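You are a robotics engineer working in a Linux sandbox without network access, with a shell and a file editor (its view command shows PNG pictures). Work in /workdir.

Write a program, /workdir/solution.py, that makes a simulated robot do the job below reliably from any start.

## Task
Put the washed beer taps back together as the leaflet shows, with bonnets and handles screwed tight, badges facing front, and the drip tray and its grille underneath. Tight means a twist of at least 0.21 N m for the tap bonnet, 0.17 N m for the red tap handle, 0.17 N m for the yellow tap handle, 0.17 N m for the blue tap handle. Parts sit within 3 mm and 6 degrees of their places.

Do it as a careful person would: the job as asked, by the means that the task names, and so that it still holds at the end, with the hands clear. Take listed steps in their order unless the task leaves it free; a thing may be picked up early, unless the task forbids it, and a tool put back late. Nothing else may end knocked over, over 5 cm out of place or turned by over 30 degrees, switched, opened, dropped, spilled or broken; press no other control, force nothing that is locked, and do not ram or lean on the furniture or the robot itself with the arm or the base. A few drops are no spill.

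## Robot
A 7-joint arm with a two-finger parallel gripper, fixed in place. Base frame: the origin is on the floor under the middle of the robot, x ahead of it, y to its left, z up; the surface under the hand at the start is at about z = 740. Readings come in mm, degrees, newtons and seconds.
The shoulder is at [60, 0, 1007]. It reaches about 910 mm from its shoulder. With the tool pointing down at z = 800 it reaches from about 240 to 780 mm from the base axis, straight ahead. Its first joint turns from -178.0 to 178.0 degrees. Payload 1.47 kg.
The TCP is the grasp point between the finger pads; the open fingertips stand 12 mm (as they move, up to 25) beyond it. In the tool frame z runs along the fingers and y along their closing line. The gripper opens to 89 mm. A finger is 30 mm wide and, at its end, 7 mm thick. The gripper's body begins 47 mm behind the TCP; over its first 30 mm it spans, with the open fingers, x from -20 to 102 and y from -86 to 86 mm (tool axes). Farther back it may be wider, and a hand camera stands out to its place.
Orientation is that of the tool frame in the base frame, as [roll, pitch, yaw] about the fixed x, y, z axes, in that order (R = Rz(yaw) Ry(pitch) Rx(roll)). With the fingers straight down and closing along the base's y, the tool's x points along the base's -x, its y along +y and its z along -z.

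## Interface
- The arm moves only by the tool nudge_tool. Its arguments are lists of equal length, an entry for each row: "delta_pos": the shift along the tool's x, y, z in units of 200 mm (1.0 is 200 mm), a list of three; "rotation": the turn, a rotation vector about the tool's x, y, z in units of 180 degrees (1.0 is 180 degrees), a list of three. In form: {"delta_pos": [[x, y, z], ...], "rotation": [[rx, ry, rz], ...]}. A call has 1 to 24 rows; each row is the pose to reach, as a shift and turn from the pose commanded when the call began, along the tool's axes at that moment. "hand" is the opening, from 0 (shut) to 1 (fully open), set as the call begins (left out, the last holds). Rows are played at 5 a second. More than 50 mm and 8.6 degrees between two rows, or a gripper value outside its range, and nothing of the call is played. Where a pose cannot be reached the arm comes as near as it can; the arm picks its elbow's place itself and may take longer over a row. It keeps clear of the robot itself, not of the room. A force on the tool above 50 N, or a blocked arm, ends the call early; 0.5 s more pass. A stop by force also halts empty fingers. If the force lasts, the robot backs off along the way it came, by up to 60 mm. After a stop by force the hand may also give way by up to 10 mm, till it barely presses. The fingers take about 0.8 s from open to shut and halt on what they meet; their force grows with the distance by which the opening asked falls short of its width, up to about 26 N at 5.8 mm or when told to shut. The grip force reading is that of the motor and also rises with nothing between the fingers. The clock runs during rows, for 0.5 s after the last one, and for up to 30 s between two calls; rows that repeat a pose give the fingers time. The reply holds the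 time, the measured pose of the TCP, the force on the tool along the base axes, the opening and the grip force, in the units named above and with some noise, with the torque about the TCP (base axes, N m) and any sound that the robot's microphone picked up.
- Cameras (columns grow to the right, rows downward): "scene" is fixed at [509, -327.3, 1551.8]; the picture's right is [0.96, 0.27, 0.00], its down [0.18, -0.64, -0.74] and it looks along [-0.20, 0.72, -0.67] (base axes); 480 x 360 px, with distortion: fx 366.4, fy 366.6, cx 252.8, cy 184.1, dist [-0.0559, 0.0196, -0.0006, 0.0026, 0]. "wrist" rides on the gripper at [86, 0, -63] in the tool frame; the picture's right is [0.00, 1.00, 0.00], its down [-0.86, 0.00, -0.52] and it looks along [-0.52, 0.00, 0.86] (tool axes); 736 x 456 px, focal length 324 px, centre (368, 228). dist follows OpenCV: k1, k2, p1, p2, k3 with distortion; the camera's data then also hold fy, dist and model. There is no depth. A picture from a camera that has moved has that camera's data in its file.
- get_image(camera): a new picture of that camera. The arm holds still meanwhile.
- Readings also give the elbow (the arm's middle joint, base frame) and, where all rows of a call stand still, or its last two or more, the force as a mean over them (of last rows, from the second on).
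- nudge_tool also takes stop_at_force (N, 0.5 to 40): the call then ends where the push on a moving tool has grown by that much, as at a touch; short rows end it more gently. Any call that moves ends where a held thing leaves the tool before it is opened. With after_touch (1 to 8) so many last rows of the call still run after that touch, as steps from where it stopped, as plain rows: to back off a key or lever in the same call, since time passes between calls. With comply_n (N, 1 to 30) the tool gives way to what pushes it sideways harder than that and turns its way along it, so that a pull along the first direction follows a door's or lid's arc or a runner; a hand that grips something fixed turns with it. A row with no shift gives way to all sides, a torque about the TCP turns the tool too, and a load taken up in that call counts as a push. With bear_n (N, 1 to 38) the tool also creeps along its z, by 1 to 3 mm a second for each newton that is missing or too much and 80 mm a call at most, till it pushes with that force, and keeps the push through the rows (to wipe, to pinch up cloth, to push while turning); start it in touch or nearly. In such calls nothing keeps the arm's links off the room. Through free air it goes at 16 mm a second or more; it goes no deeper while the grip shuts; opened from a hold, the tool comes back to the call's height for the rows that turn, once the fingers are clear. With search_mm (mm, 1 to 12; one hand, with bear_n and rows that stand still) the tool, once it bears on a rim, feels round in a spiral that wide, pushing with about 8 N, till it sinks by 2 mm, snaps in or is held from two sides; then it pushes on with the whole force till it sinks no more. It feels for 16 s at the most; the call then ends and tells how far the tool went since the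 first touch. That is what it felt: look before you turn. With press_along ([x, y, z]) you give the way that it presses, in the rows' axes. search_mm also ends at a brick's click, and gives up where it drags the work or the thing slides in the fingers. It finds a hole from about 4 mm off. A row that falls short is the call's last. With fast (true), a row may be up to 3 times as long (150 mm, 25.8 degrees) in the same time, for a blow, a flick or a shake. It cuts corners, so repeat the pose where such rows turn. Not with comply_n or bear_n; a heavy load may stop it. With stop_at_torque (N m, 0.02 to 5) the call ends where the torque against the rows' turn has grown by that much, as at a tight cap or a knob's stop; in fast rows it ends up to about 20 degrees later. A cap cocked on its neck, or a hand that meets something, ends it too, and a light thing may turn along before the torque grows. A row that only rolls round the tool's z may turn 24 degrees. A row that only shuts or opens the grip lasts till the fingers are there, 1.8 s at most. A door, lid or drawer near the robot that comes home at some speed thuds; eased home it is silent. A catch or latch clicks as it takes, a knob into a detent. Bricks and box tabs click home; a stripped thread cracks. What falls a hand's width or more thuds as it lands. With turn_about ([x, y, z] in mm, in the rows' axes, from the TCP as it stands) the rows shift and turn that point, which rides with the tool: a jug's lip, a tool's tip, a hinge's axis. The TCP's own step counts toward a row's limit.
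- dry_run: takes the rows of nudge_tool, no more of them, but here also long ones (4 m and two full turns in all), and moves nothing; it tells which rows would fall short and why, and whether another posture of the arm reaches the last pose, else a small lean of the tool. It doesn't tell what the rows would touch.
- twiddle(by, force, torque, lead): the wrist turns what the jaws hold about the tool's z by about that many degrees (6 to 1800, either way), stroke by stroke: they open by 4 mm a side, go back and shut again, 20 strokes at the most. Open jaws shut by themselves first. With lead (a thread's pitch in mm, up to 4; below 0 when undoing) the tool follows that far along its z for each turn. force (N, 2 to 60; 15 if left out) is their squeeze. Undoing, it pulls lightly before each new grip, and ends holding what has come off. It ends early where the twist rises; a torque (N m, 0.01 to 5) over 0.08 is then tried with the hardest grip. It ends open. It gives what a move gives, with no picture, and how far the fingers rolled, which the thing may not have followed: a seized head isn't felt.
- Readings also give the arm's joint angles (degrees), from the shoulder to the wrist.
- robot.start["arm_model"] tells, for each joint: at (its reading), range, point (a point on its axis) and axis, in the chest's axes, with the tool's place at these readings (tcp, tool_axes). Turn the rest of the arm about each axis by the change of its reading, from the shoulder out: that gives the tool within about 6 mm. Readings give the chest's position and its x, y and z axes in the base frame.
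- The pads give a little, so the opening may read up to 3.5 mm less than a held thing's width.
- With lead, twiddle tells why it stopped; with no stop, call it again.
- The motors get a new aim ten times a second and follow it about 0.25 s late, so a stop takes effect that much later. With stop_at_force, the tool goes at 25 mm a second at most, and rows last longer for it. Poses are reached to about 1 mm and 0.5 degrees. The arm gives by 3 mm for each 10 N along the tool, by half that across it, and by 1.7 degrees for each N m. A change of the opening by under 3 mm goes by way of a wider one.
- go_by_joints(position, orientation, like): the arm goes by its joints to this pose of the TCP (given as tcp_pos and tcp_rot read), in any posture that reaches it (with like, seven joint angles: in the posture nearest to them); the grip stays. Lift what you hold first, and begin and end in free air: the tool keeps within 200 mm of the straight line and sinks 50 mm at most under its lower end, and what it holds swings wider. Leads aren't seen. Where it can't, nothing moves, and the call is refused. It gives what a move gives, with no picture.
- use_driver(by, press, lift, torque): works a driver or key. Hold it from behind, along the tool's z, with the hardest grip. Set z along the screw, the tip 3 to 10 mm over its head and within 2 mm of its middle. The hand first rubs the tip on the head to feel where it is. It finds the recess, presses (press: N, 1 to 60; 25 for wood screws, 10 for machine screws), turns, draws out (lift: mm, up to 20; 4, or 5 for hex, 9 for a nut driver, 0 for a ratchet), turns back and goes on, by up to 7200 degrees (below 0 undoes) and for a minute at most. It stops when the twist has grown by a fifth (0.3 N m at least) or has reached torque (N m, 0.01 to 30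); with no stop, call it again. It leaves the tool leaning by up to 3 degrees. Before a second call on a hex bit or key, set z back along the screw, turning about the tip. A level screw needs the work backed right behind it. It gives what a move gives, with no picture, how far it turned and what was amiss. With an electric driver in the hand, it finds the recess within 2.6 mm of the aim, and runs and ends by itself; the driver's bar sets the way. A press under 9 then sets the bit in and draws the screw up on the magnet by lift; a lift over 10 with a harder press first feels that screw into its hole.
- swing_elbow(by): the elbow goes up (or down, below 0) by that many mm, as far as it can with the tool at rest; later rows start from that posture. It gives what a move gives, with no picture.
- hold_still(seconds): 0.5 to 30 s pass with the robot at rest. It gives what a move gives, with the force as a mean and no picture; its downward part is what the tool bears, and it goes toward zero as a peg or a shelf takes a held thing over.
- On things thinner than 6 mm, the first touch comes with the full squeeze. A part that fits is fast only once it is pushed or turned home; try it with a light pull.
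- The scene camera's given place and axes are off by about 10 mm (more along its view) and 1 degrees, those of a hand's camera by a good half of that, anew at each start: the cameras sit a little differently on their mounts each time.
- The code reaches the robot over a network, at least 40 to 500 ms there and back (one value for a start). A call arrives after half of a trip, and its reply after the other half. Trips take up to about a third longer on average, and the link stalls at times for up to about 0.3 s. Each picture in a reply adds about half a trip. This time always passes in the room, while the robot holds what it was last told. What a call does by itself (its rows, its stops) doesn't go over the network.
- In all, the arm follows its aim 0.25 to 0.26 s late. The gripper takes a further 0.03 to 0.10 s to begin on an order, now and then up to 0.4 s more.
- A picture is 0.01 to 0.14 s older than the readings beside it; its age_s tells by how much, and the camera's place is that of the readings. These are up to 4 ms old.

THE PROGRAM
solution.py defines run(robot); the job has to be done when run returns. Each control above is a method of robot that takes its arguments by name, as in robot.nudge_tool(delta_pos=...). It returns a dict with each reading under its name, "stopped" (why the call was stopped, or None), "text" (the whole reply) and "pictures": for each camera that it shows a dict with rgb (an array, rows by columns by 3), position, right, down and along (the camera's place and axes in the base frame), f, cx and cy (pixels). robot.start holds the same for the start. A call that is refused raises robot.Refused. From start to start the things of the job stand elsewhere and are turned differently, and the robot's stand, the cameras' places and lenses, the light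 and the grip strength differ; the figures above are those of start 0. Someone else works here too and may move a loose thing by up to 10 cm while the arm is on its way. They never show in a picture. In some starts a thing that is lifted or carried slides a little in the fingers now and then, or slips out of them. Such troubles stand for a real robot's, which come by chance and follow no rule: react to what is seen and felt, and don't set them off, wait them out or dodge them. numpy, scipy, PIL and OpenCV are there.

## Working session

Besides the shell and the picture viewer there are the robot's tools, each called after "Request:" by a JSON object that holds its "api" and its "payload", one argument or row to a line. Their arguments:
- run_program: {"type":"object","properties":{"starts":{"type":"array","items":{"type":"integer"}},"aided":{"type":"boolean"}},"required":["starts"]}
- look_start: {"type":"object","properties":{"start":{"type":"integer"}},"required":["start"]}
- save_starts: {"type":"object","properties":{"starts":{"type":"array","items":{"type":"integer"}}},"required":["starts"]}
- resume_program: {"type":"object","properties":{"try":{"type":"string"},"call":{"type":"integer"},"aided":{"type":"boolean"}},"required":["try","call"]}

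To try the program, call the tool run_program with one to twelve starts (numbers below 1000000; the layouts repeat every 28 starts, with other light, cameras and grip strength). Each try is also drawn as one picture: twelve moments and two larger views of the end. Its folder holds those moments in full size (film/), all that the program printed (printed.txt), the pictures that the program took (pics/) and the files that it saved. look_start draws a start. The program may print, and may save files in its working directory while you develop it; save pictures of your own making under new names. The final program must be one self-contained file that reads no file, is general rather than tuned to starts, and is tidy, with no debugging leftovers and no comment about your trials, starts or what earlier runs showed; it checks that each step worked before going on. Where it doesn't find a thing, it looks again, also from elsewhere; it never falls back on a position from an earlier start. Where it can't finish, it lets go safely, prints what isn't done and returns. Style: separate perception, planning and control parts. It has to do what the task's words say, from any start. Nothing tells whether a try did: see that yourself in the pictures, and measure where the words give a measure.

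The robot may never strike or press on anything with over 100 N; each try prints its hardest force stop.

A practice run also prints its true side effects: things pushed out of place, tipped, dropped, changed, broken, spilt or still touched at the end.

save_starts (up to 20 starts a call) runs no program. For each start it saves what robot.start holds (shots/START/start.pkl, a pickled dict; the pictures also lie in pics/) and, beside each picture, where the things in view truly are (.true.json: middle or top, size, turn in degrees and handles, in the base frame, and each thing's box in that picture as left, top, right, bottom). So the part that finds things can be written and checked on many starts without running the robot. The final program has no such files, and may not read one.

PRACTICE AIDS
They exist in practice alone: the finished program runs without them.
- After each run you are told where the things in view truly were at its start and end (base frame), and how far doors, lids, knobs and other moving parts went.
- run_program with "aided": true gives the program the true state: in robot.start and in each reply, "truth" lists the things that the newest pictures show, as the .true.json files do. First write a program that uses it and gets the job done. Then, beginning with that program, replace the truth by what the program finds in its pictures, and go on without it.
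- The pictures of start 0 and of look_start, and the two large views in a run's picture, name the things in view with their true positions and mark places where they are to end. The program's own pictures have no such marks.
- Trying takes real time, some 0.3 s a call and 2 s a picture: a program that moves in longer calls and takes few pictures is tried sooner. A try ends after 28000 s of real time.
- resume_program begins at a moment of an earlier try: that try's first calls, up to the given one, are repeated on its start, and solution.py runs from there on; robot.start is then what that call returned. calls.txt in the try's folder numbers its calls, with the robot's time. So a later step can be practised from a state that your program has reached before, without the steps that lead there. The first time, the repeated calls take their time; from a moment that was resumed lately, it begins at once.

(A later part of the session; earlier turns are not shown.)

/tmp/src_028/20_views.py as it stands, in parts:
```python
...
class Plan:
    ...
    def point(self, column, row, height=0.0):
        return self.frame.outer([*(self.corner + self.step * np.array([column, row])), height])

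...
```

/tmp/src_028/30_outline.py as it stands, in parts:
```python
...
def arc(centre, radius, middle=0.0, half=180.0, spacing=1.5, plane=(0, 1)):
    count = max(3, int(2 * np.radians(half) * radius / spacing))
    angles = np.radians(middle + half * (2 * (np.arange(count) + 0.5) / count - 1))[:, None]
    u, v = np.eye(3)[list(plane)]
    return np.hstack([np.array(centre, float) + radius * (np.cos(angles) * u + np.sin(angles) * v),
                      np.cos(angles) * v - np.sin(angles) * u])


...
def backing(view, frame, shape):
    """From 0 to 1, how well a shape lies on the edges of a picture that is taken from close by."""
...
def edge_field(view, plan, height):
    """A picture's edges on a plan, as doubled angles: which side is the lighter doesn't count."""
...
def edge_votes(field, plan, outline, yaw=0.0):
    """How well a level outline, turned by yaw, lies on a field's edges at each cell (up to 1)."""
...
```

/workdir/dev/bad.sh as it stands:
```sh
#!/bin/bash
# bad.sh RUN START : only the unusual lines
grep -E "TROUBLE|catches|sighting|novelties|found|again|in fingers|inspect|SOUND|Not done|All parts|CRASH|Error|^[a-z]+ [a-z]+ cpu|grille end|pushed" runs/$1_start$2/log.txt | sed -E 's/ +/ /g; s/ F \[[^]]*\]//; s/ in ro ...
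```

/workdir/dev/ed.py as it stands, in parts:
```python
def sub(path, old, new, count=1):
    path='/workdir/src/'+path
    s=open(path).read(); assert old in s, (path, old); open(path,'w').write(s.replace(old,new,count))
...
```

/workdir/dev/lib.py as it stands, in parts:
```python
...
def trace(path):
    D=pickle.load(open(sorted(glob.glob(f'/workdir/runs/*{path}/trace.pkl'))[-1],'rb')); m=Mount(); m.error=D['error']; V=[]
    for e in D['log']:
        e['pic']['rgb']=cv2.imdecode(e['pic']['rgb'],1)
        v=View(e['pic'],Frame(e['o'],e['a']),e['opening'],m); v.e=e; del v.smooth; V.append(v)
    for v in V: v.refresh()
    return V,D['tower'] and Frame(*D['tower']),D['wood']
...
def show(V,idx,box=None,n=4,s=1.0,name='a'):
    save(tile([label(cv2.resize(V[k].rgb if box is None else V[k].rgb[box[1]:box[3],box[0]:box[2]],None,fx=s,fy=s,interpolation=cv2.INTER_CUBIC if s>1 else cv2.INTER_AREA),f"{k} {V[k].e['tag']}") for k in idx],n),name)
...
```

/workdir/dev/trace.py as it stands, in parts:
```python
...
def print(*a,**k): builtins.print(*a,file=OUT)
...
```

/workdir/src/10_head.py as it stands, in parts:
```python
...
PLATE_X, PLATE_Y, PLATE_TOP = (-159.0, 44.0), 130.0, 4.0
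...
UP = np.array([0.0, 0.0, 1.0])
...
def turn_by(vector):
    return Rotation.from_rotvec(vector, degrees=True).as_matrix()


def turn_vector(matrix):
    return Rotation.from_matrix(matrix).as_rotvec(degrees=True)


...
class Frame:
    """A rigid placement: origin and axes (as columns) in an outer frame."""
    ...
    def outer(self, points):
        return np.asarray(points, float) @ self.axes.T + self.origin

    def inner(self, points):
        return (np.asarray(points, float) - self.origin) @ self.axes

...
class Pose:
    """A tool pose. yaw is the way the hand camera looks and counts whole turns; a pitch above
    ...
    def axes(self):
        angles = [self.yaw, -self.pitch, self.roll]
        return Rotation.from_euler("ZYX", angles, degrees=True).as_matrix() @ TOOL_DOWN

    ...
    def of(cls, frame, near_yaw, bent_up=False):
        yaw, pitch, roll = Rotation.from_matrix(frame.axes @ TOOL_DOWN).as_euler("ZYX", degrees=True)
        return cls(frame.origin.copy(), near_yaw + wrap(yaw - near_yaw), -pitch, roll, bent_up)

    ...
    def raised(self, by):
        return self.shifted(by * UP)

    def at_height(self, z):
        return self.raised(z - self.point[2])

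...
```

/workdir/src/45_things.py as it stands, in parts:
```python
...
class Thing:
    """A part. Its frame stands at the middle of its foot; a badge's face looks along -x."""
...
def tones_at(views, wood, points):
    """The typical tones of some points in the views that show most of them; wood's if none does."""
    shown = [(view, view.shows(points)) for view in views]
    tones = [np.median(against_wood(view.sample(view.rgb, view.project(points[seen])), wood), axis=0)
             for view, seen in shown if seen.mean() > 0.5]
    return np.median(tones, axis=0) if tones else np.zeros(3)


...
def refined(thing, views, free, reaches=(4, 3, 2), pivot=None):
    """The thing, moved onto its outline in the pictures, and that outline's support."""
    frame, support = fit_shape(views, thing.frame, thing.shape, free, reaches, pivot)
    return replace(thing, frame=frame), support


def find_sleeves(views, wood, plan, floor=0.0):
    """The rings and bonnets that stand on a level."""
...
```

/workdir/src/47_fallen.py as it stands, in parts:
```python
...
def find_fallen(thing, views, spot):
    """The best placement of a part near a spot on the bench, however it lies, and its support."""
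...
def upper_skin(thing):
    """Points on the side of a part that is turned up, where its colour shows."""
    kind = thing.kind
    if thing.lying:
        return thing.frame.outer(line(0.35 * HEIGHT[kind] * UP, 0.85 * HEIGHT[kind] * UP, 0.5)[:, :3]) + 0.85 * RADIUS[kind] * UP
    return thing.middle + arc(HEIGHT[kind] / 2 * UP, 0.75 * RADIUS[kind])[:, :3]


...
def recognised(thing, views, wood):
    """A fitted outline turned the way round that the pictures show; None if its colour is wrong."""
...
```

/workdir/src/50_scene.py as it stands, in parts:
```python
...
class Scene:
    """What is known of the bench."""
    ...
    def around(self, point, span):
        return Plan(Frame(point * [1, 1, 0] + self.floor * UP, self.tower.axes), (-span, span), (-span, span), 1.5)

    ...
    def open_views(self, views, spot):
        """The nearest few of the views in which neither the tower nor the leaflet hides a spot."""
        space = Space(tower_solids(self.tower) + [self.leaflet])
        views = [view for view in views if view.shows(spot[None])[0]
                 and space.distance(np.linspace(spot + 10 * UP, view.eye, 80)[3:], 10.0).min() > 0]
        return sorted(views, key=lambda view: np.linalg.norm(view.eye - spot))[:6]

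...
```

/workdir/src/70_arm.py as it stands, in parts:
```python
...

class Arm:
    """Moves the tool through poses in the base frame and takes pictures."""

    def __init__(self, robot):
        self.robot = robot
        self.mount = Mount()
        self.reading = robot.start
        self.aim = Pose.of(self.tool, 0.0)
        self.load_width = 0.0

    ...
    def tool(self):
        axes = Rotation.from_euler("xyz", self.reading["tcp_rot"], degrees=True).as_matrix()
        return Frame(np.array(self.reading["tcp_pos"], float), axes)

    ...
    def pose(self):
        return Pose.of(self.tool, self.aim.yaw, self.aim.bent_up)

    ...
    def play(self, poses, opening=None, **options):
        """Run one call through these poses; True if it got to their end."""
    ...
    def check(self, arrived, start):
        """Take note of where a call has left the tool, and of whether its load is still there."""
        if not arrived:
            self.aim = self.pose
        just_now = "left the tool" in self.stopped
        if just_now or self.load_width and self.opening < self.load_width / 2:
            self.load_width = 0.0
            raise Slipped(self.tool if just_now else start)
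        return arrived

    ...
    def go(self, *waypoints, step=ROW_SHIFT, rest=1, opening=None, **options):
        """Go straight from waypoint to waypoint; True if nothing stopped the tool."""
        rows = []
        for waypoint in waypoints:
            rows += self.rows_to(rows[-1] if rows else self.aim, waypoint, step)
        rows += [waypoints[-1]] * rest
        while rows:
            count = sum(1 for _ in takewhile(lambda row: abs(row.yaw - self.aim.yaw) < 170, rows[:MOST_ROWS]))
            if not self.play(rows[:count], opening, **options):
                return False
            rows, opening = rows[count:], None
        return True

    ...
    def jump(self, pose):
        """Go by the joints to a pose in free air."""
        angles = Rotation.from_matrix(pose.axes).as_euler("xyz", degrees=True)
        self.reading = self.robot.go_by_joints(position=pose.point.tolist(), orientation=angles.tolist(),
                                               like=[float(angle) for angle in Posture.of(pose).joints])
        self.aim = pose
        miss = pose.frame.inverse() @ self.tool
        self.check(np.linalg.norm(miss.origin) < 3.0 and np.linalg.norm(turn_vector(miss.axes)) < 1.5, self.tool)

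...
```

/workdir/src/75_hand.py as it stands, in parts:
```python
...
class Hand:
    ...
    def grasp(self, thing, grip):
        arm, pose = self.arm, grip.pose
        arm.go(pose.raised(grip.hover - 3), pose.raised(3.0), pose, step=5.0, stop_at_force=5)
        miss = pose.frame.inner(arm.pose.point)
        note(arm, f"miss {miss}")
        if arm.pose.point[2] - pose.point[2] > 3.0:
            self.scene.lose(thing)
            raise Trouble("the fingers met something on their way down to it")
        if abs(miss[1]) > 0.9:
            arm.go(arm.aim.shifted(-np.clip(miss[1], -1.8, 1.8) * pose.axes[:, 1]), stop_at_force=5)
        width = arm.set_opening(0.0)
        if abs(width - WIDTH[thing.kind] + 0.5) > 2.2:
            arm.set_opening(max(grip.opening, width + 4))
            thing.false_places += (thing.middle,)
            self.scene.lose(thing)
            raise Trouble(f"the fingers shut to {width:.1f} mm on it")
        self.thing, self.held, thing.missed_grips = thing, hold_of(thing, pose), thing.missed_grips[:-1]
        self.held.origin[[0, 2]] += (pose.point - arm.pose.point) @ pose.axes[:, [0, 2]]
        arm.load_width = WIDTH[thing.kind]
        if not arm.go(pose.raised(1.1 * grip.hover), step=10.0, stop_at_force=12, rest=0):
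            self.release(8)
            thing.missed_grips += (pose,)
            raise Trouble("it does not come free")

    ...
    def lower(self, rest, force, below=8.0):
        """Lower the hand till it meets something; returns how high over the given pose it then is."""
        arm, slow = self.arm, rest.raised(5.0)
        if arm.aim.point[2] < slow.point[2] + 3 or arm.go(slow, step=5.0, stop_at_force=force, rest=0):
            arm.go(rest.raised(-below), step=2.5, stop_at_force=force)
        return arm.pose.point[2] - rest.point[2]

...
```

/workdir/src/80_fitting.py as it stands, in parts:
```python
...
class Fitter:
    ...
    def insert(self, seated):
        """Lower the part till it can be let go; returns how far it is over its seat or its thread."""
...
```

```bash
cd /workdir; cat src/60_reach.py; cat src/48_room.py
```

```text
# ======================================================================================
# Planning: what the arm can reach without touching anything
# ======================================================================================

SHOULDER = np.array([60.0, 0.0, 1007.0])
UPPER_ARM, FOREARM, FOREARM_BEND = 297.7, 351.2, 12.75
WRIST_LENGTH, WRIST_OFFSET = 246.8, 76.0
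LONGEST_STRETCH, WIDEST_TWIST = 638.0, 155.0
BODY_MIDDLE, BODY_RADIUS, BODY_TOP = (-100.0, 0.0), 228.0, 1150.0
FULL_OPENING = 89.0
AMPLE, OUT_OF_REACH = 40.0, -99.0


@dataclass
class Posture:
    """The arm with its elbow up, for one tool pose; swivel, bend and twist are its last joints."""
    neck: np.ndarray
    wrist: np.ndarray
    forearm: np.ndarray
    stretch: float
    swivel: float
    bend: float
    twist: float

    @classmethod
    def of(cls, pose):
        axes, sign = pose.axes, -1 if pose.bent_up else 1
        along = axes[:, 2]
        neck = pose.point - WRIST_LENGTH * along
        outward = heading(bearing(neck - SHOULDER))
        for _ in range(6):
            wrist = neck - WRIST_OFFSET * outward
            span = wrist - SHOULDER
            stretch, side = np.sqrt(span @ span), bearing(span)
            cosine = (FOREARM ** 2 + stretch ** 2 - UPPER_ARM ** 2) / (2 * FOREARM * stretch)
            slope = np.arcsin(span[2] / stretch) - np.arccos(min(cosine, 1.0)) - np.radians(FOREARM_BEND)
            forearm = np.cos(slope) * heading(side) + np.sin(slope) * UP
            outward = unit(outward + 2 * sign * unit(forearm - (forearm @ along) * along))
        below = np.sin(slope) * heading(side) - np.cos(slope) * UP
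        swivel = bearing([sign * along @ below, sign * along @ heading(side + 90)])
        twist = bearing([outward @ axes[:, 0], -outward @ axes[:, 1]])
        level_twist = azimuth(pose.point) - pose.yaw - 180.0
        return cls(neck, wrist, forearm, stretch, swivel, sign * np.degrees(np.arccos(forearm @ along)),
                   level_twist + wrap(twist - level_twist))

    @property
    def possible(self):
        clear_of_body = np.linalg.norm(self.wrist[:2] - BODY_MIDDLE) > BODY_RADIUS or self.wrist[2] > BODY_TOP
        return (clear_of_body and 200 < self.stretch < LONGEST_STRETCH and abs(self.twist) < WIDEST_TWIST
                and abs(self.swivel) < 125 and (self.bend > 18 or self.bend < -6))

    @property
    def joints(self):
        return [azimuth(self.wrist), -10.0, 0.0, 100.0, self.swivel, self.bend, self.twist]

    @property
    def balls(self):
        centres = [(self.neck + self.wrist) / 2] + [self.wrist - back * self.forearm for back in range(0, 250, 60)]
        return np.column_stack([centres, np.full(len(centres), 62.0)])


def azimuth(point):
    return bearing(point - SHOULDER)


def unwound(pose):
    """The same pose, with the whole turns of its yaw that suit the last joint's range."""
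    middle = azimuth(pose.point) - 180.0
    return replace(pose, yaw=middle + wrap(pose.yaw - middle))


@lru_cache(maxsize=None)
def hand_balls(opening):
    """The fingers and the rest of the hand in the tool's frame, each with a margin."""
    tip, gap = fingertip_depth(opening), opening / 2
    fingers, rest = [], []
    for side in (-1, 1):
        fingers += [Solid.block((-15.5, 15.5), (side * gap, side * (gap + 7)), (tip - 16, tip)).balls(7),
                    Solid.block((-16, 16), (side * gap, side * (gap + 14)), (tip - 48, tip - 15)).balls(7)]
        rest.append(Solid.block((-15, 15), (side * (gap - 8), side * (gap + 42)), (-70, tip - 52)).balls(15))
    rest += [Solid.block((-20, 20), (-50, 50), (-90, -47)).balls(20), Solid.block((-37, 37), (-50, 50), (-160, -80)).balls(37),
             Solid.block((-56, -26), (-17, 17), (-116, -80)).balls(15), Solid.block((70, 102), (-13, 13), (-94, -62)).balls(13),
             Solid.block((30, 80), (-13, 13), (-115, -80)).balls(13), Solid.rod((0, 0, -140), (0, 0, -300), 43).balls(43)]
    return np.vstack(fingers) + [0, 0, 0, 1.0], np.vstack(rest) + [0, 0, 0, 5.0]


class Room:
    """Tells how clear the hand, what it holds and the forearm are of the bench and of some solids."""

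    def __init__(self, solids, floor, opening, load=()):
        self.space, self.floor = Space(solids), floor
        fingers, rest = hand_balls(round(opening))
        self.low = np.vstack([fingers] + [solid.balls(13) for solid in load])
        self.hand = np.vstack([self.low, rest])

    def clearance(self, *poses, strict=True):
        """The least clearance at these poses. The fingers and their load may touch the bench."""
        balls = []
        for pose in poses:
            posture = Posture.of(pose)
            if strict and not posture.possible:
                return OUT_OF_REACH
            balls.append(np.vstack([np.column_stack([pose.frame.outer(self.hand[:, :3]), self.hand[:, 3]]), posture.balls]))
        balls = np.array(balls)
        least = min(AMPLE, (balls[:, len(self.low):, 2] - balls[:, len(self.low):, 3]).min() - self.floor)
        for group in np.split(balls, [len(self.low), len(self.hand)], axis=1):
            distances = self.space.distance(group[..., :3], AMPLE + group[..., 3].max())
            least = min(least, (distances - group[..., 3]).min())
        return float(least)

    def allows(self, start, end, least):
        """Whether the straight way between two poses keeps this clearance."""
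        turn = abs(end.yaw - start.yaw) + 2 * np.hypot(end.pitch - start.pitch, end.roll - start.roll)
        count = int(np.linalg.norm(end.point - start.point) / 14 + turn / 8) + 1
        poses = [start.towards(end, (i + 1) / (count + 1)) for i in range(count)]
        stride = count // 4 + 1
        strict = Posture.of(start).possible
        return all(self.clearance(*poses[first::stride], strict=strict) >= least for first in range(stride))

    def headroom(self, pose):
        return self.clearance(*(pose.raised(rise) for rise in (70, 140, 210, 280)), strict=False)

    def roomy(self, pose):
        return self.clearance(pose, strict=False) > 30.0 and self.headroom(pose) > 14.0

    def perches(self, pose):
        """Poses above and behind a pose, from which it may be approached."""
        inward = -heading(azimuth(pose.point))
        heights = [pose.point[2]] + [z for z in self.floor + np.array([170, 270, 380, 460]) if z > pose.point[2] + 20]
        near = [pose.at_height(z).shifted(pull * inward) for z in heights for pull in (0, 70, 160)][1:]
        if abs(pose.pitch) > 15:
            away = -heading(bearing(pose.axes[:, 2]))
            near += [pose.shifted(back * away + pull * inward + rise * UP)
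                     for back in (35, 90, 170) for pull in (0, 0.35 * back, 0.8 * back) for rise in (0, 0.4 * back, back)]
        return near

    def way_out(self, pose):
        """Small steps from a cramped pose to a roomy one, or None."""
        inward, across = -heading(azimuth(pose.point)), heading(azimuth(pose.point) + 90)
        least = min(2.0, self.clearance(pose, strict=False) - 1.0)

        def at(cell):
            back, side, rise, turn, lean = cell
            return replace(pose.shifted(12.0 * (back * inward + side * across + rise * UP)),
                           yaw=pose.yaw + 6.0 * turn, pitch=pose.pitch + 4.0 * lean)

        origin, steps = (0,) * 5, np.vstack([np.eye(5, dtype=int), -np.eye(5, dtype=int)])
        paths, queue = {origin: [origin]}, [(0.0, origin)]
        while queue and len(paths) < 12000:
            _, cell = heappop(queue)
            for onward in (tuple(cell + step) for step in steps if tuple(cell + step) not in paths):
                gap = self.clearance(at(onward))
                paths[onward] = paths[cell] + [onward]
                if gap > 30.0 and self.roomy(at(onward)):
                    return [at(passed) for passed in paths[onward]]
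                if gap >= least:
                    heappush(queue, (0.4 * len(paths[onward]) - gap - 0.8 * onward[0], onward))
        return None

    def route(self, start, goal):
        """Waypoints of a way to the goal, or None."""
        way = self.open_route(start, goal)
        if way is None:
            ways_out = [[end] if self.roomy(end) else self.way_out(end) or [end] for end in (start, goal)]
            way = self.open_route(ways_out[0][-1], ways_out[1][-1])
            way = way and ways_out[0][1:] + way + ways_out[1][-2::-1]
        return way

    def open_route(self, start, goal):
        """Waypoints of a short way over a few perches, as clear as can be had, or None."""
        hub = SHOULDER * [1, 1, 0] + (self.floor + 430) * UP
        hubs = [replace(start.towards(goal, share), point=hub + 380 * heading(azimuth(start.towards(goal, share).point)))
                for share in (0.0, 0.5, 1.0)]
        nodes = [start, goal] + self.perches(start) + self.perches(goal) + hubs
        gaps = np.array([self.clearance(node, strict=index > 1) for index, node in enumerate(nodes)])
        places = np.array([[*node.point, 1.5 * node.yaw, 2 * node.pitch] for node in nodes])
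        for least in (30.0, 14.0, 5.0, 1.0):
            usable = (gaps >= least) | (np.arange(len(nodes)) < 2)
            costs = np.where(np.outer(usable, usable), np.linalg.norm(places[:, None] - places, axis=-1) + 40, 0)
            for end in (0, 1):
                costs[end] = costs[:, end] = costs[end] ** (1.0 if gaps[end] >= least else 1.3)
            checked = set()
            while True:
                length, before = dijkstra(costs, indices=0, return_predecessors=True)
                if np.isinf(length[1]):
                    break
                path = [1]
                while path[0]:
                    path.insert(0, before[path[0]])
                for a, b in [leg for leg in zip(path, path[1:]) if leg not in checked]:
                    needed = min(least, gaps[a] - 1.5, gaps[b] - 1.5)
                    if not self.allows(nodes[a], nodes[b], needed):
                        costs[a, b] = costs[b, a] = 0
                        break
                    checked.add((a, b))
                else:
                    return [nodes[index] for index in path[1:]]
        return None


# ======================================================================================
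# Perception: what else stands on the bench
# ======================================================================================


def never_wood(views, wood, plan, heights):
    """For each height, the cells through which no view sees the bench's wood."""
    points = np.stack([plan.points(height) for height in heights]).reshape(-1, plan.local.shape[1], 3)
    blocked = np.ones(points.shape[:2], bool)
    for view in views:
        odd, pixels = oddness(against_wood(view.smooth, wood)), view.project(points)
        blocked &= (view.sample(odd, pixels) > 0.8) | (view.sample(view.clear, pixels) < 255)
    return blocked.reshape(len(heights), -1, points.shape[1])


def leaflet_shape(eye):
    """Its frame stands at the middle of the bottom edge, and it leans back along x."""
    top = turn_by([0, LEAFLET_LEAN, 0]) @ (LEAFLET_LENGTH * UP)
    left, right = np.array([[0, LEAFLET_HALF, LEAFLET_FOOT], [0, -LEAFLET_HALF, LEAFLET_FOOT]])
    return np.vstack([line(*ends, spacing=8.0) for ends in ((left, right), (left, left + top), (right, right + top))])


def find_leaflet(views, wood, tower):
    """The board with the leaflet, which stands behind the tower, and its outline's support."""
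    plan = Plan(tower, (0, 260), (-480, 280), 3.0)
    blocked = never_wood(views, wood, plan, [0.0])[0]
    half = LEAFLET_HALF
    patches = [(0, 1.0, [(0, 15, -half, half)]), (0, -1.0, [(-15, 0, -half, half)]),
               (0, -0.2, [(0, 20, half + 5, half + 30), (0, 20, -half - 30, -half - 5)])]
    rough, _ = match_patches(plan, [blocked], np.ones_like(blocked), patches, range(-14, 15))
    return max((fit_shape(views, rough @ Frame.flat(0, y, 0), leaflet_shape, "xyc", (8, 5, 3)) for y in (-12, 0, 12)),
               key=lambda fit: fit[1])


def leaflet_solid(leaflet):
    face = leaflet @ Frame(LEAFLET_FOOT * UP, turn_by([0, LEAFLET_LEAN, 0]))
    return Solid.block((0, 120), (-LEAFLET_HALF - 4, LEAFLET_HALF + 4), (-10, LEAFLET_LENGTH + 4)).within(face)


def find_clutter(views, wood, tower, leaflet, things):
    """Blocks that enclose all else that stands on the bench, and spots that lie well on it."""
    plan, heights, tile = Plan(tower, (-400, 200), (-660, 420), 5.0), np.arange(0, 240, 10.0), 6
    ground = plan.points(0.0)
    tops = 10.0 * np.cumprod(never_wood(views, wood, plan, heights), axis=0).sum(axis=0)

    bare = cv2.morphologyEx(np.uint8(tops == 0), cv2.MORPH_OPEN, np.ones((5, 5), np.uint8))
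    outline = max(cv2.findContours(bare, cv2.RETR_EXTERNAL, cv2.CHAIN_APPROX_SIMPLE)[0], key=cv2.contourArea)
    bench = cv2.fillConvexPoly(np.zeros_like(bare), cv2.convexHull(outline), 1)
    from_edge = plan.step * cv2.distanceTransform(bench, cv2.DIST_L2, 3)
    tower_and_shade = Solid.block((PLATE_X[0], 200), (-PLATE_Y, PLATE_Y), (0, 10)).within(tower)
    known = Space([tower_and_shade] + [solid for thing in things for solid in thing.solids])
    before_leaflet = leaflet.frame.inner(ground)[..., 0] < -leaflet.half[0] - 12.0
    taken = np.uint8((tops > 0) & (known.distance(ground + 2 * UP, 20.0) > 10.0) & before_leaflet & (from_edge > 12))
    taken = cv2.morphologyEx(taken, cv2.MORPH_OPEN, np.ones((3, 3), np.uint8)) > 0
    for thing in things:
        if thing.kind in COLOURED and not thing.fitted_at:
            on_rack = np.linalg.norm((ground - thing.middle)[..., :2], axis=-1) < 110
            tops[on_rack] = np.minimum(tops[on_rack], 20.0)

    blocks = []
    tiles = np.add.outer(np.arange(len(tops)) // tile * 1000, np.arange(tops.shape[1]) // tile)
    for cells in (taken & (tiles == index) for index in np.unique(tiles[taken])):
        x, y, _ = plan.local[cells].T
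        block = Solid.block((x.min() - 3, x.max() + 3), (y.min() - 3, y.max() + 3), (0, tops[cells].max()))
        blocks.append(block.within(tower))
    return blocks, ground[::3, ::3][from_edge[::3, ::3] > 60]
```

```bash
cd /workdir; cat > /tmp/e1.py <<'EOF'
exec(open('dev/ed.py').read())
sub('70_arm.py','''class Arm:
    """Moves the tool''','''class Drift:
    """Rows count from the pose last commanded, which is only roughly known after a stop.

    This is a Kalman filter for that pose, fed with the readings at the ends of free moves.
    """
    AFTER_STOP, PER_MOVE, READING = (np.diag(np.repeat(spreads, 3)) ** 2 for spreads in ((1.0, 0.2), (0.15, 0.0), (1.0, 0.15)))

    def __init__(self):
        self.doubt = self.AFTER_STOP

    def corrected(self, aim, shift, tool):
        carry = np.eye(6)
        carry[:3, 3:] = np.radians(np.cross(shift, np.eye(3)))
        doubt = carry @ self.doubt @ carry.T + self.PER_MOVE
        gain = doubt @ np.linalg.inv(doubt + self.READING)
        change = gain @ np.append(tool.origin - aim.point, turn_vector(tool.axes @ aim.axes.T))
        self.doubt = doubt - gain @ doubt
        return Pose.of(Frame(aim.point + change[:3], turn_by(change[3:]) @ aim.axes), aim.yaw, aim.bent_up)


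class Arm:
    """Moves the tool''')
sub('70_arm.py','''        self.aim = Pose.of(self.tool, 0.0)
''','''        self.aim, self.drift = Pose.of(self.tool, 0.0), Drift()
''')
sub('70_arm.py','''            self.aim = self.pose
        just_now''','''            self.aim, self.drift = self.pose, Drift()
        just_now''')
sub('70_arm.py','''            if not self.play(rows[:count], opening, **options):
                return False
''','''            shift = rows[count - 1].point - self.aim.point
            if not self.play(rows[:count], opening, **options):
                return False
            if np.linalg.norm(shift) > 2.0 and np.linalg.norm(self.tool.origin - self.aim.point) < 12.0:
                self.aim = self.drift.corrected(self.aim, shift, self.tool)
''')
sub('70_arm.py','''        self.aim = pose
        miss =''','''        self.aim, self.drift = pose, Drift()
        miss =''')
sub('75_hand.py','''        arm.go(pose.raised(grip.hover - 3), pose.raised(3.0), pose, step=5.0, stop_at_force=5)
''','''        arrived = arm.go(pose.raised(grip.hover - 3), pose.raised(3.0), pose, step=5.0, stop_at_force=5)
''')
sub('75_hand.py','''        if arm.pose.point[2] - pose.point[2] > 3.0:
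            self.scene.lose''','''        if not arrived and arm.pose.point[2] - pose.point[2] > 3.0:
            self.scene.lose''')
sub('75_hand.py','''        arm, slow = self.arm, rest.raised(5.0)
        if arm.aim.point[2] < slow.point[2] + 3 or arm.go(slow, step=5.0, stop_at_force=force, rest=0):
''','''        arm, slow, above = self.arm, rest.raised(5.0), rest.at_height(self.arm.aim.point[2] - 2.0)
        if above.point[2] < slow.point[2] + 1 or arm.go(above, slow, step=5.0, stop_at_force=force, rest=0):
''')
EOF
python3 /tmp/e1.py; grep -h "grille end" runs/0[23]*/log.txt | sed -E 's/.*grille end at ([-0-9.]+).*/\1/' | tr '\n' ' '; echo; dev/bad.sh 032 4 170 | head -50; cat src/40_tower.py | sed -n 1,30p
```

```text
3.7 2.3 2.5 2.2 2.4 2.8 1.5 1.6 1.1 1.3 1.0 1.0 5.2 4.0 3.8 3.7 4.2 3.9 4.0 4.1 1.3 1.3 -4.1 -4.0 -3.6 -3.3 -3.0 -3.5 -3.0 -3.2 2.1 2.1 1.4 1.6 1.5 1.7 1.3 1.1 1.2 1.2 2.3 2.7 6.3 6.4 6.5 6.8 6.8 6.9 6.7 7.0 11.0 27.0 
washer blue cpu 42
 SOUND 164s heard: thud, thud
 [18] 164s TROUBLE it slipped out of the fingers at [-70.9 -77. 303.1] w 0.0 21.2
 sighting (([-72. , -76. , 214.5]), ([0., 0., 1.]), True) 0.62
 sighting (([-56.9, -86.7, 7.3]), ([-1. , 0.1, 0.2]), True) 0.74
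 [24] 202s found [-56.9 -86.7 7.3] axis [-1. 0.1 0.2] w 88.7 0.0 
washer blue cpu 51
 [26] 226s catches at 46.5 off [ 0.6 -0.3] turn 0 w 18.5 28.0
 [26] 229s catches at 46.6 off [ 0.3 -0.6] turn 0 w 18.5 27.2
 [26] 231s catches at 46.1 off [-0.1 0.5] turn 0 w 18.5 28.3
 [26] 234s catches at 48.3 off [2.6 0.8] turn 0 w 18.5 27.6
seal yellow cpu 70
 [44] 526s catches at 36.0 off [ 0.1 -0.9] turn 0 w 19.1 27.8
washer red cpu 76
 [52] 649s TROUBLE it is out of reach at [-72.1 0.1 300.4] w 26.4 0.0 
tray holder cpu 78
 [59] 740s catches at 5.2 off [-0.7 -0.5] turn 0 w 3.0 25.7
 [59] 744s catches at 5.5 off [ 0.2 -1.2] turn 0 w 3.0 25.5
 [59] 748s catches at 5.8 off [-0.8 0.6] turn 0 w 3.0 25.1
 [59] 752s catches at 5.5 off [ 1.1 -0.6] turn 0 w 3.0 25.9
 [59] 755s catches at 5.6 off [-0.3 1.7] turn 0 w 3.0 24.9
 [59] 759s catches at 5.7 off [-0.8 0.5] turn 0 w 3.0 25.0
 [59] 763s catches at 5.5 off [-0.3 -2.2] turn 0 w 3.0 25.1
 [59] 767s catches at 5.6 off [3.4 1.5] turn 0 w 3.0 25.0
 [59] 771s catches at 6.0 off [1.5 2. ] turn 0 w 3.0 25.3
 [59] 774s catches at 5.6 off [-1.2 2.2] turn 0 w 2.7 25.4
 [59] 777s catches at 5.5 off [-3.7 2.1] turn 0 w 3.2 25.3
 [59] 781s catches at 5.6 off [-3. 0.6] turn 0 w 2.7 25.4
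 [59] 785s catches at 5.6 off [-0.9 -3.7] turn 0 w 2.7 25.3
 [59] 789s catches at 5.5 off [ 1.1 -2.8] turn 0 w 2.7 25.6
 [59] 793s catches at 5.6 off [ 2.6 -1.9] turn 0 w 2.7 25.0
 [59] 797s catches at 5.6 off [0.9 0.4] turn 0 w 2.7 25.4
 [59] 797s TROUBLE it does not go in at [-177.1 -1. 43.5] w 2.7 25.4
 again [-0.8 -0.1 0. ] 0.58
tray holder cpu 80
 in fingers ((0.0), (0.0)) 0.46 0.46
 again [-1.3 0.5 0. ] 0.53
tray holder cpu 82
 in fingers ((4.0), (0.0)) 0.34 0.60
 [72] 883s catches at 4.2 off [-0.7 0.3] turn 0 w 3.1 25.4
 [72] 886s catches at 4.5 off [1.6 0. ] turn 0 w 3.1 25.1
 [72] 890s catches at 4.5 off [-1.1 -0.5] turn 0 w 3.1 25.1
 [72] 894s catches at 4.6 off [1.7 0.7] turn 0 w 3.1 25.5
 [72] 898s catches at 4.2 off [0.6 1.2] turn 0 w 3.1 25.1
 [72] 901s catches at 4.2 off [-2.3 0.1] turn 0 w 3.1 25.2
 [72] 905s catches at 4.4 off [-0.4 -0.9] turn 0 w 3.1 25.1
 [72] 909s catches at 4.4 off [3.3 1.2] turn 0 w 3.1 24.9
 [72] 912s catches at 4.6 off [1.7 2.5] turn 0 w 3.1 25.8
 [72] 916s catches at 4.3 off [-1.7 2.6] turn 0 w 3.1 25.1
 [72] 919s catches at 4.3 off [-2.5 1.7] turn 0 w 3.1 25.5
# ======================================================================================
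# Perception: the tower
# ======================================================================================


def greyness(tones):
    """1 for metal, black and white things, 0 for wood."""
    return ramp(tones[..., 2] - tones[..., 1], 0.12, 0.32)


def darkness(tones):
    return ramp(-tones[..., 0], 0.7, 1.15)


def dark_lines(tones, width):
    """1 for streaks that are darker than both their sides and under so many cells wide."""
    lightness = np.ascontiguousarray(tones[..., 0])
    return ramp(cv2.morphologyEx(lightness, cv2.MORPH_BLACKHAT, np.ones((width, width), np.uint8)), 0.1, 0.45)


def tower_shape(eye):
    (front, back), side = PLATE_X, PLATE_Y
    edges = [box_outline(eye, (front, -side, 0), (back, side, PLATE_TOP), spacing=6.0)]
    for y in TAP_Y.values():
        edges.append(box_outline(eye, (-SOCKET_HALF[0], y - SOCKET_HALF[1], SOCKET_FOOT + 2),
                                 (SOCKET_HALF[0], y + SOCKET_HALF[1], SOCKET_TOP), spacing=1.5))
        edges.append(flanks(eye, (STUD_X, y, NECK_TOP + 5), (STUD_X, y, STUD_TOP - 2), [STUD_RADIUS] * 2))
    return np.vstack(edges)
```

```bash
cd /workdir; cat src/30_outline.py
```

```text
# ======================================================================================
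# Perception: fitting known outlines to pictures
# ======================================================================================
# An outline is an array of rows (point, tangent) in a thing's own frame. A shape is a function
# that gives the outline that is seen from an eye, whose place is given in that frame too.


def line(start, end, spacing=3.0):
    start, end = np.array(start, float), np.array(end, float)
    count = max(2, int(np.linalg.norm(end - start) / spacing))
    shares = (np.arange(count)[:, None] + 0.5) / count
    return np.hstack([start + shares * (end - start), np.tile(unit(end - start), (count, 1))])


def arc(centre, radius, middle=0.0, half=180.0, spacing=1.5, plane=(0, 1)):
    count = max(3, int(2 * np.radians(half) * radius / spacing))
    angles = np.radians(middle + half * (2 * (np.arange(count) + 0.5) / count - 1))[:, None]
    u, v = np.eye(3)[list(plane)]
    return np.hstack([np.array(centre, float) + radius * (np.cos(angles) * u + np.sin(angles) * v),
                      np.cos(angles) * v - np.sin(angles) * u])


def flanks(eye, foot, top, radii, spacing=1.5):
    """The two sides of an upright cylinder or cone."""
    foot, top = np.array(foot, float), np.array(top, float)
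    away = eye - foot
    spread = np.degrees(np.arccos(min(1.0, radii[0] / max(np.hypot(*away[:2]), 1e-6))))
    ways = [heading(bearing(away) + side * spread) for side in (-1, 1)]
    return np.vstack([line(foot + radii[0] * way, top + radii[1] * way, spacing) for way in ways])


def rounded_rim(eye, centre, radius, rounding, far=True):
    """The far or near half of a level, rounded edge, as it stands against the background."""
    rim = arc(centre, radius - rounding, bearing(eye - centre) + 180 * far, 85.0, spacing=1.0)
    normals = unit(np.cross(eye - rim[:, :3], rim[:, 3:]))
    outward = np.sign(np.sum(normals * (rim[:, :3] - centre), axis=1, keepdims=True))
    return np.hstack([rim[:, :3] + rounding * outward * normals, rim[:, 3:]])


def box_outline(eye, low, high, spacing=2.0, foot=False):
    """The silhouette of a box, with or without the edges on which it stands."""
    bounds = np.array([low, high], float)
    facing = np.array([eye < bounds[0], eye > bounds[1]])
    edges = []
    for along, a, b in ((0, 1, 2), (1, 0, 2), (2, 0, 1)):
        for i, j in ((0, 0), (0, 1), (1, 0), (1, 1)):
            if facing[i, a] != facing[j, b] and (foot or b != 2 or j == 1):
                ends = bounds.copy()
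                ends[:, a], ends[:, b] = bounds[i, a], bounds[j, b]
                edges.append(line(ends[0], ends[1], spacing))
    return np.vstack(edges)


def rectangle(half_x, half_y, z, corner=0.0, spacing=3.0):
    return np.vstack([line((s * half_x, corner - half_y, z), (s * half_x, half_y - corner, z), spacing)
                      for s in (-1, 1)]
                     + [line((corner - half_x, s * half_y, z), (half_x - corner, s * half_y, z), spacing)
                        for s in (-1, 1)])


def nearest_edges(view, points, tangents, reach):
    """For each outline point: the clearest edge across it, the way across, and its contrast."""
    pixels = view.project(points)
    along = unit(view.project(points + 0.5 * tangents) - pixels + 1e-9)
    across = along[:, ::-1] * [-1, 1]
    steps = np.arange(-reach - 1.0, reach + 1.01, 0.5)
    grid = pixels[:, None] + steps[:, None] * across[:, None]
    profile = sum(view.sample(view.smooth, grid + shift * along[:, None]) for shift in (-1, 0, 1)) / 3
    slope = np.linalg.norm(profile[:, 2:] - profile[:, :-2], axis=-1)
    before, here, after = slope[:, :-2], slope[:, 1:-1], slope[:, 2:]
    steps = steps[2:-2]
    rating = np.where((here >= before) & (here > after), np.sqrt(here), 0) * np.exp(-(steps / reach) ** 2)
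    best = np.arange(len(pixels)), rating.argmax(axis=1)
    bend = np.minimum(before[best] - 2 * here[best] + after[best], -1e-6)
    offset = steps[best[1]] + np.clip(0.25 * (before[best] - after[best]) / bend, -0.5, 0.5)
    return pixels + offset[:, None] * across, across, np.where(rating[best] > 0, here[best], 0.0)


def fit_shape(views, frame, shape, free, reaches=(6, 4, 2.5, 2), pivot=None):
    """Move a frame till its shape lies on the pictures' edges.

    free names the ways it may move: along the x, y and z of the pivot (or of the frame itself),
    and turns a, b, c about these axes. Returns the frame and the share of the outline in view
    that is backed by an edge.
    """
    chosen = ["xyzabc".index(way) for way in free]
    lever, support = frame.inverse() @ (pivot or frame), 0.0

    def moved(values):
        step = np.zeros(6)
        step[chosen] = values
        return frame @ lever @ Frame(step[:3], turn_by(step[3:])) @ lever.inverse()

    def misfit(values):
        trial = moved(values)
        gaps = [weight * np.sum((view.project(trial.outer(points)) - edges) * across, axis=1)
                for view, points, edges, across, weight in matches]
        return np.concatenate(gaps + [0.05 * values])

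    for reach in reaches:
        matches = []
        for view in views:
            outline = shape(frame.inner(view.eye))
            outline = outline[view.shows(frame.outer(outline[:, :3]))] if len(outline) else outline
            if len(outline) >= 8:
                edges, across, contrast = nearest_edges(
                    view, frame.outer(outline[:, :3]), outline[:, 3:] @ frame.axes.T, reach)
                matches.append((view, outline[:, :3], edges, across, ramp(contrast, 3.0, 12.0)))
        if not matches:
            return frame, 0.0
        result = least_squares(misfit, np.zeros(len(chosen)), loss="cauchy", f_scale=reach / 5)
        frame = moved(result.x)
        weights = np.concatenate([match[-1] for match in matches])
        support = float(np.mean((weights > 0.3) & (np.abs(result.fun[:len(weights)]) < 0.8 * weights)))
    return frame, support


def backing(view, frame, shape):
    """From 0 to 1, how well a shape lies on the edges of a picture that is taken from close by."""
    outline = shape(frame.inner(view.eye))
    outline = outline[view.shows(frame.outer(outline[:, :3]))]
    if len(outline) < 8:
        return 0.0
    points = frame.outer(outline[:, :3])
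    edges, _, contrast = nearest_edges(view, points, outline[:, 3:] @ frame.axes.T, 4.0)
    return float(np.mean(ramp(contrast, 2.0, 14.0) * np.exp(-np.sum((edges - view.project(points)) ** 2, axis=1) / 4)))


def edge_field(view, plan, height):
    """A picture's edges on a plan, as doubled angles: which side is the lighter doesn't count."""
    image, seen = plan.draw(view, np.log(view.rgb.astype(np.float32) + 8), height)
    image = cv2.GaussianBlur(image, (0, 0), 0.8 / plan.step)
    dx, dy = (cv2.Sobel(image, -1, *order, scale=0.125 / plan.step) for order in ((1, 0), (0, 1)))
    power = np.sum(dx * dx + dy * dy, axis=-1)
    weight = seen * ramp(np.sqrt(power), 0.02, 0.08) / (power + 1e-9)
    return np.sum(dx * dx - dy * dy, axis=-1) * weight, np.sum(2 * dx * dy, axis=-1) * weight


def edge_votes(field, plan, outline, yaw=0.0):
    """How well a level outline, turned by yaw, lies on a field's edges at each cell (up to 1)."""
    points, tangents = (outline.reshape(-1, 2, 3) @ turn_z(yaw).T).transpose(1, 0, 2)
    size = int(np.abs(points).max() / plan.step) + 3
    cells = points[:, :2] / plan.step + size
    doubled = 2 * np.arctan2(tangents[:, 1], tangents[:, 0])
    spread = np.maximum(1 - np.abs(cells[:, :, None] - np.arange(2 * size + 1)), 0)
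    kernels = [(spread[:, 1].T * part(doubled)) @ spread[:, 0] / -len(cells) for part in (np.cos, np.sin)]
    return sum(cv2.filter2D(layer, -1, kernel, borderType=cv2.BORDER_CONSTANT)
               for layer, kernel in zip(field, kernels))


def best_views(scores, count):
    """The mean of each cell's best scores, so that views in which it is hidden don't count."""
    return np.sort(scores, axis=0)[-count:].mean(axis=0)


def peaks(plan, score, least, gap, height=0.0):
    """The points and scores of a map's peaks, the best first."""
    score, found = score.astype(np.float32), []
    while score.max() >= least:
        _, top, _, cell = cv2.minMaxLoc(score)
        found.append((plan.point(*cell, height), top))
        cv2.circle(score, cell, int(gap / plan.step), -1.0, -1)
    return found


def match_patches(plan, layers, seen, patches, yaws):
    """The best level placement of a template made of rectangles, and how well it fits.

    A patch is (layer, weight, rectangles); the score sums the weighted means of the layers over
    the rectangles (x0, x1, y0, y1). Cells that are not seen count as undecided.
    """
    span = max(np.hypot(x, y) for _, _, boxes in patches for box in boxes for x in box[:2] for y in box[2:])
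    size = int(span / plan.step) + 2
    grid = np.stack(np.meshgrid(*[np.arange(-size, size + 1) * plan.step] * 2), axis=-1)
    layers = [np.where(seen, layer - 0.5, 0).astype(np.float32) for layer in layers]
    best = (-np.inf, None)
    for yaw in yaws:
        x, y = np.moveaxis(grid @ turn_z(yaw)[:2, :2], -1, 0)
        kernels = np.zeros((len(layers),) + x.shape, np.float32)
        for layer, weight, boxes in patches:
            cover = sum(ramp(np.minimum(np.minimum(x - x0, x1 - x), np.minimum(y - y0, y1 - y)),
                             -plan.step / 2, plan.step / 2) for x0, x1, y0, y1 in boxes)
            kernels[layer] += weight * cover / cover.sum()
        score = sum(cv2.filter2D(layer, -1, kernel, borderType=cv2.BORDER_CONSTANT)
                    for layer, kernel in zip(layers, kernels))
        _, top, _, (column, row) = cv2.minMaxLoc(score)
        if top > best[0]:
            best = (top, Frame(plan.point(column, row), plan.frame.axes @ turn_z(yaw)))
    return best[1], best[0] / (0.5 * sum(abs(weight) for _, weight, _ in patches))
```

```bash
cd /workdir; cat > dev/p41.py <<'EOF'
import sys; sys.path.insert(0,'dev')
from lib import *
V,T,wood=trace('032_start4')
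for k in range(17,25): print(k,T.inner(V[k].eye),[ (t['name'],T.inner(t['centre']),t['tilt']) for t in V[k].e['truth'] or [] if 'washer' in t['name']])
close=V[21:24]
S=Scene(T,[],V[1:11])
plan=S.around(T.outer((-72,-76,0)),140)
for floor in (0,PLATE_TOP):
    print(floor,[(t.kind,T.inner(t.middle),round(s,2)) for t,s in find_sleeves(close,wood,plan,floor)])
show(V,[19,20,21,22,23],n=3,s=0.7)
EOF
python3 dev/p41.py
```

```text
17 [-149.08 -244.12  108.15] [('ball washer', array([ -38.74, -139.83,    4.78]), 0), ('ball washer', array([  -4.68, -411.82,    4.78]), 0), ('ball washer', array([-211.71, -298.86,    4.78]), 0)]
18 [  0.96 -34.45 360.65] [('ball washer', array([ -38.74, -139.83,    4.78]), 0), ('ball washer', array([  -4.68, -411.82,    4.78]), 0), ('ball washer', array([-139.75,  -84.85,    9.78]), 0)]
19 [-136.62  -15.46  361.14] [('ball washer', array([ -38.74, -139.83,    4.78]), 0), ('ball washer', array([  -4.68, -411.82,    4.78]), 0), ('ball washer', array([-139.75,  -84.85,    9.78]), 0)]
20 [-111.11 -153.92  361.54] [('ball washer', array([ -38.74, -139.83,    4.78]), 0), ('ball washer', array([  -4.68, -411.82,    4.78]), 0), ('ball washer', array([-139.75,  -84.85,    9.78]), 0)]
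21 [-55.23  11.37 404.29] [('ball washer', array([ -38.74, -139.83,    4.78]), 0), ('ball washer', array([  -4.68, -411.82,    4.78]), 0), ('ball washer', array([-139.75,  -84.85,    9.78]), 0)]
22 [ 18.11 -60.68 342.18] [('ball washer', array([ -38.74, -139.83,    4.78]), 0), ('ball washer', array([  -4.68, -411.82,    4.78]), 0), ('ball washer', array([-139.75,  -84.85,    9.78]), 0)]
23 [ -25.29 -154.21  401.98] [('ball washer', array([ -38.74, -139.83,    4.78]), 0), ('ball washer', array([  -4.68, -411.82,    4.78]), 0), ('ball washer', array([-139.75,  -84.85,    9.78]), 0)]
24 [  57.82 -359.14  108.65] [('ball washer', array([ -38.74, -139.83,    4.78]), 0), ('ball washer', array([  -4.68, -411.82,    4.78]), 0), ('ball washer', array([-139.75,  -84.85,    9.78]), 0)]
0 [('collar', array([-159.33, -170.38,    6.  ]), 0.86), ('seal', array([-206.11, -185.24,    4.  ]), 0.99)]
4.0 [('collar', array([-157.65, -169.1 ,   10.  ]), 0.86), ('seal', array([-204.45, -184.41,    8.  ]), 0.88)]
```

View /workdir/v/a.png

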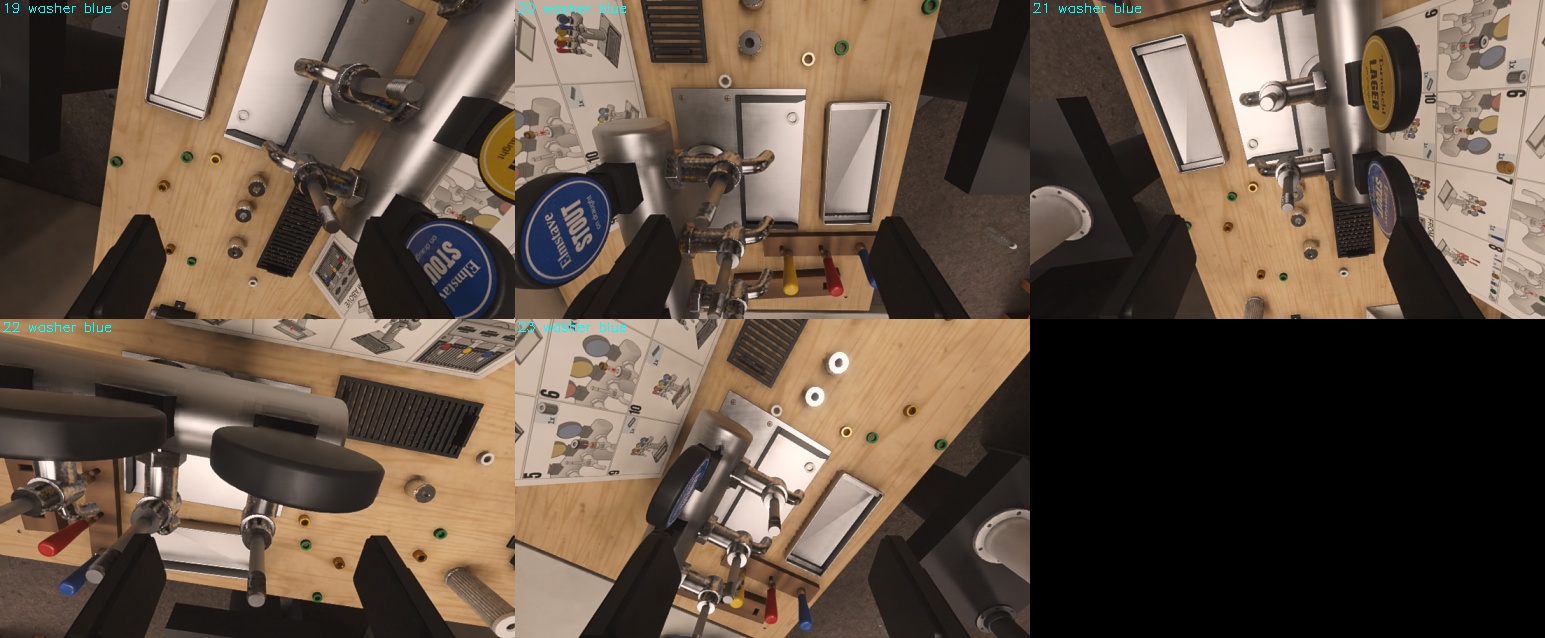

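```bash
cd /workdir; cat > dev/p41.py <<'EOF'
import sys; sys.path.insert(0,'dev')
from lib import *
V,T,wood=trace('032_start4')
S=Scene(T,[],V[1:11])
p=T.outer((-139.75,-84.85,5))
plan=S.around(p,40)
circle = arc((0, 0, 0), 9.2, spacing=0.5)
th=Thing('washer',Frame(p,np.eye(3)))
for k in list(range(18,60)):
    v=V[k]
    if not S.open_views([v],p): continue
    vt=[edge_votes(edge_field(v,plan,h),plan,circle) for h in (10,15)]
    f,s=refined(th,[v],'xy')
    print(k,T.inner(v.eye),[round(float(x[22:32,22:32].max()),2) for x in vt],round(s,2),round(backing(v,f.frame,f.shape),2),tones_at([v],wood,upper_skin(th)))
for vs in (V[19:24],V[21:24]):
  for floor in (0,5):
    print(floor,[(t.kind,T.inner(t.middle),round(s,2)) for t,s in find_sleeves(vs,wood,S.around(p,60),floor)])
f,s=find_fallen(th,S.open_views(V[19:24],p),p-5*UP); print(T.inner(f.middle),f.axis,s,recognised(f,V[19:24],wood) is not None)
EOF
python3 dev/p41.py; sed -n 1,176p src/20_views.py | grep -n -A12 "^def against_wood\|^def oddness"
```

```text
18 [  0.96 -34.45 360.65] [0.54, 0.59] 0.65 0.73 [ 0.41 -0.17  0.28]
19 [-136.62  -15.46  361.14] [0.76, 0.79] 1.0 0.93 [ 0.31 -0.17  0.27]
20 [-111.11 -153.92  361.54] [0.79, 0.74] 1.0 1.0 [ 0.33 -0.16  0.28]
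21 [-55.23  11.37 404.29] [0.85, 0.85] 1.0 0.99 [ 0.38 -0.17  0.27]
23 [ -25.29 -154.21  401.98] [0.78, 0.8] 0.97 0.85 [ 0.42 -0.17  0.28]
25 [  1.55 -35.14 360.15] [0.53, 0.53] 0.65 0.74 [ 0.33 -0.17  0.27]
27 [ -0.13 -34.34 356.24] [0.56, 0.56] 0.7 0.72 [ 0.36 -0.16  0.27]
29 [-57.63   3.13 369.45] [0.85, 0.84] 1.0 1.0 [ 0.37 -0.17  0.27]
30 [-45.58  -9.93 305.82] [0.72, 0.77] 1.0 0.99 [ 0.34 -0.17  0.27]
35 [  0.39 -31.27 358.44] [0.74, 0.76] 0.7 0.78 [ 0.37 -0.17  0.27]
37 [-87.84   5.3  420.53] [0.87, 0.83] 1.0 0.93 [ 0.46 -0.17  0.28]
38 [-74.27   7.1  387.54] [0.83, 0.83] 1.0 0.94 [ 0.46 -0.17  0.28]
39 [ -3.04 -28.42 388.13] [0.76, 0.82] 0.76 0.82 [ 0.29 -0.17  0.27]
40 [ -40.57 -136.3   153.94] [0.53, 0.55] 0.94 0.81 [ 0.33 -0.16  0.26]
45 [-148.31   31.35  369.75] [0.62, 0.6] 0.85 0.82 [ 0.36 -0.17  0.27]
46 [-139.21   49.18  294.47] [0.58, 0.55] 0.79 0.8 [ 0.28 -0.16  0.26]
54 [-99.86  78.8  417.65] [0.75, 0.73] 1.0 0.81 [ 0.38 -0.17  0.27]
55 [-95.57  81.2  388.25] [0.67, 0.71] 0.94 0.69 [ 0.38 -0.17  0.27]
56 [-11.2   55.62 387.26] [0.21, 0.18] 0.3 0.38 [-0.27 -0.13  0.27]
57 [-289.48   76.54  128.15] [0.91, 0.97] 0.83 0.83 [ 0.39 -0.16  0.26]
0 [('washer', array([-140.2 ,  -86.62,    5.  ]), 0.61)]
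5 [('washer', array([-140.06,  -85.79,   10.  ]), 0.98)]
0 []
5 []
[-139.93  -85.72   11.08] [0. 0. 1.] 0.9924242424242424 True
161:def against_wood(rgb, wood):
162-    """Lightness, redness and blueness on a log scale, all zero for the bench's wood."""
163-    logs = np.log((rgb.astype(np.float32) + 8) / (wood.astype(np.float32) + 8))
164-    red, green, blue = np.moveaxis(logs, -1, 0)
165-    return np.stack([logs.mean(axis=-1), red - green, blue - green], axis=-1)
166-
167-
168:def oddness(tones):
169-    """Above 1 for what is neither the bench's wood nor a shadow on it."""
170-    return np.linalg.norm(tones / np.float32([0.6, 0.12, 0.18]), axis=-1)
171-
172-
173-def ramp(value, low, high):
174-    return np.clip((value - low) / (high - low), 0.0, 1.0).astype(np.float32)
175-
176-
```

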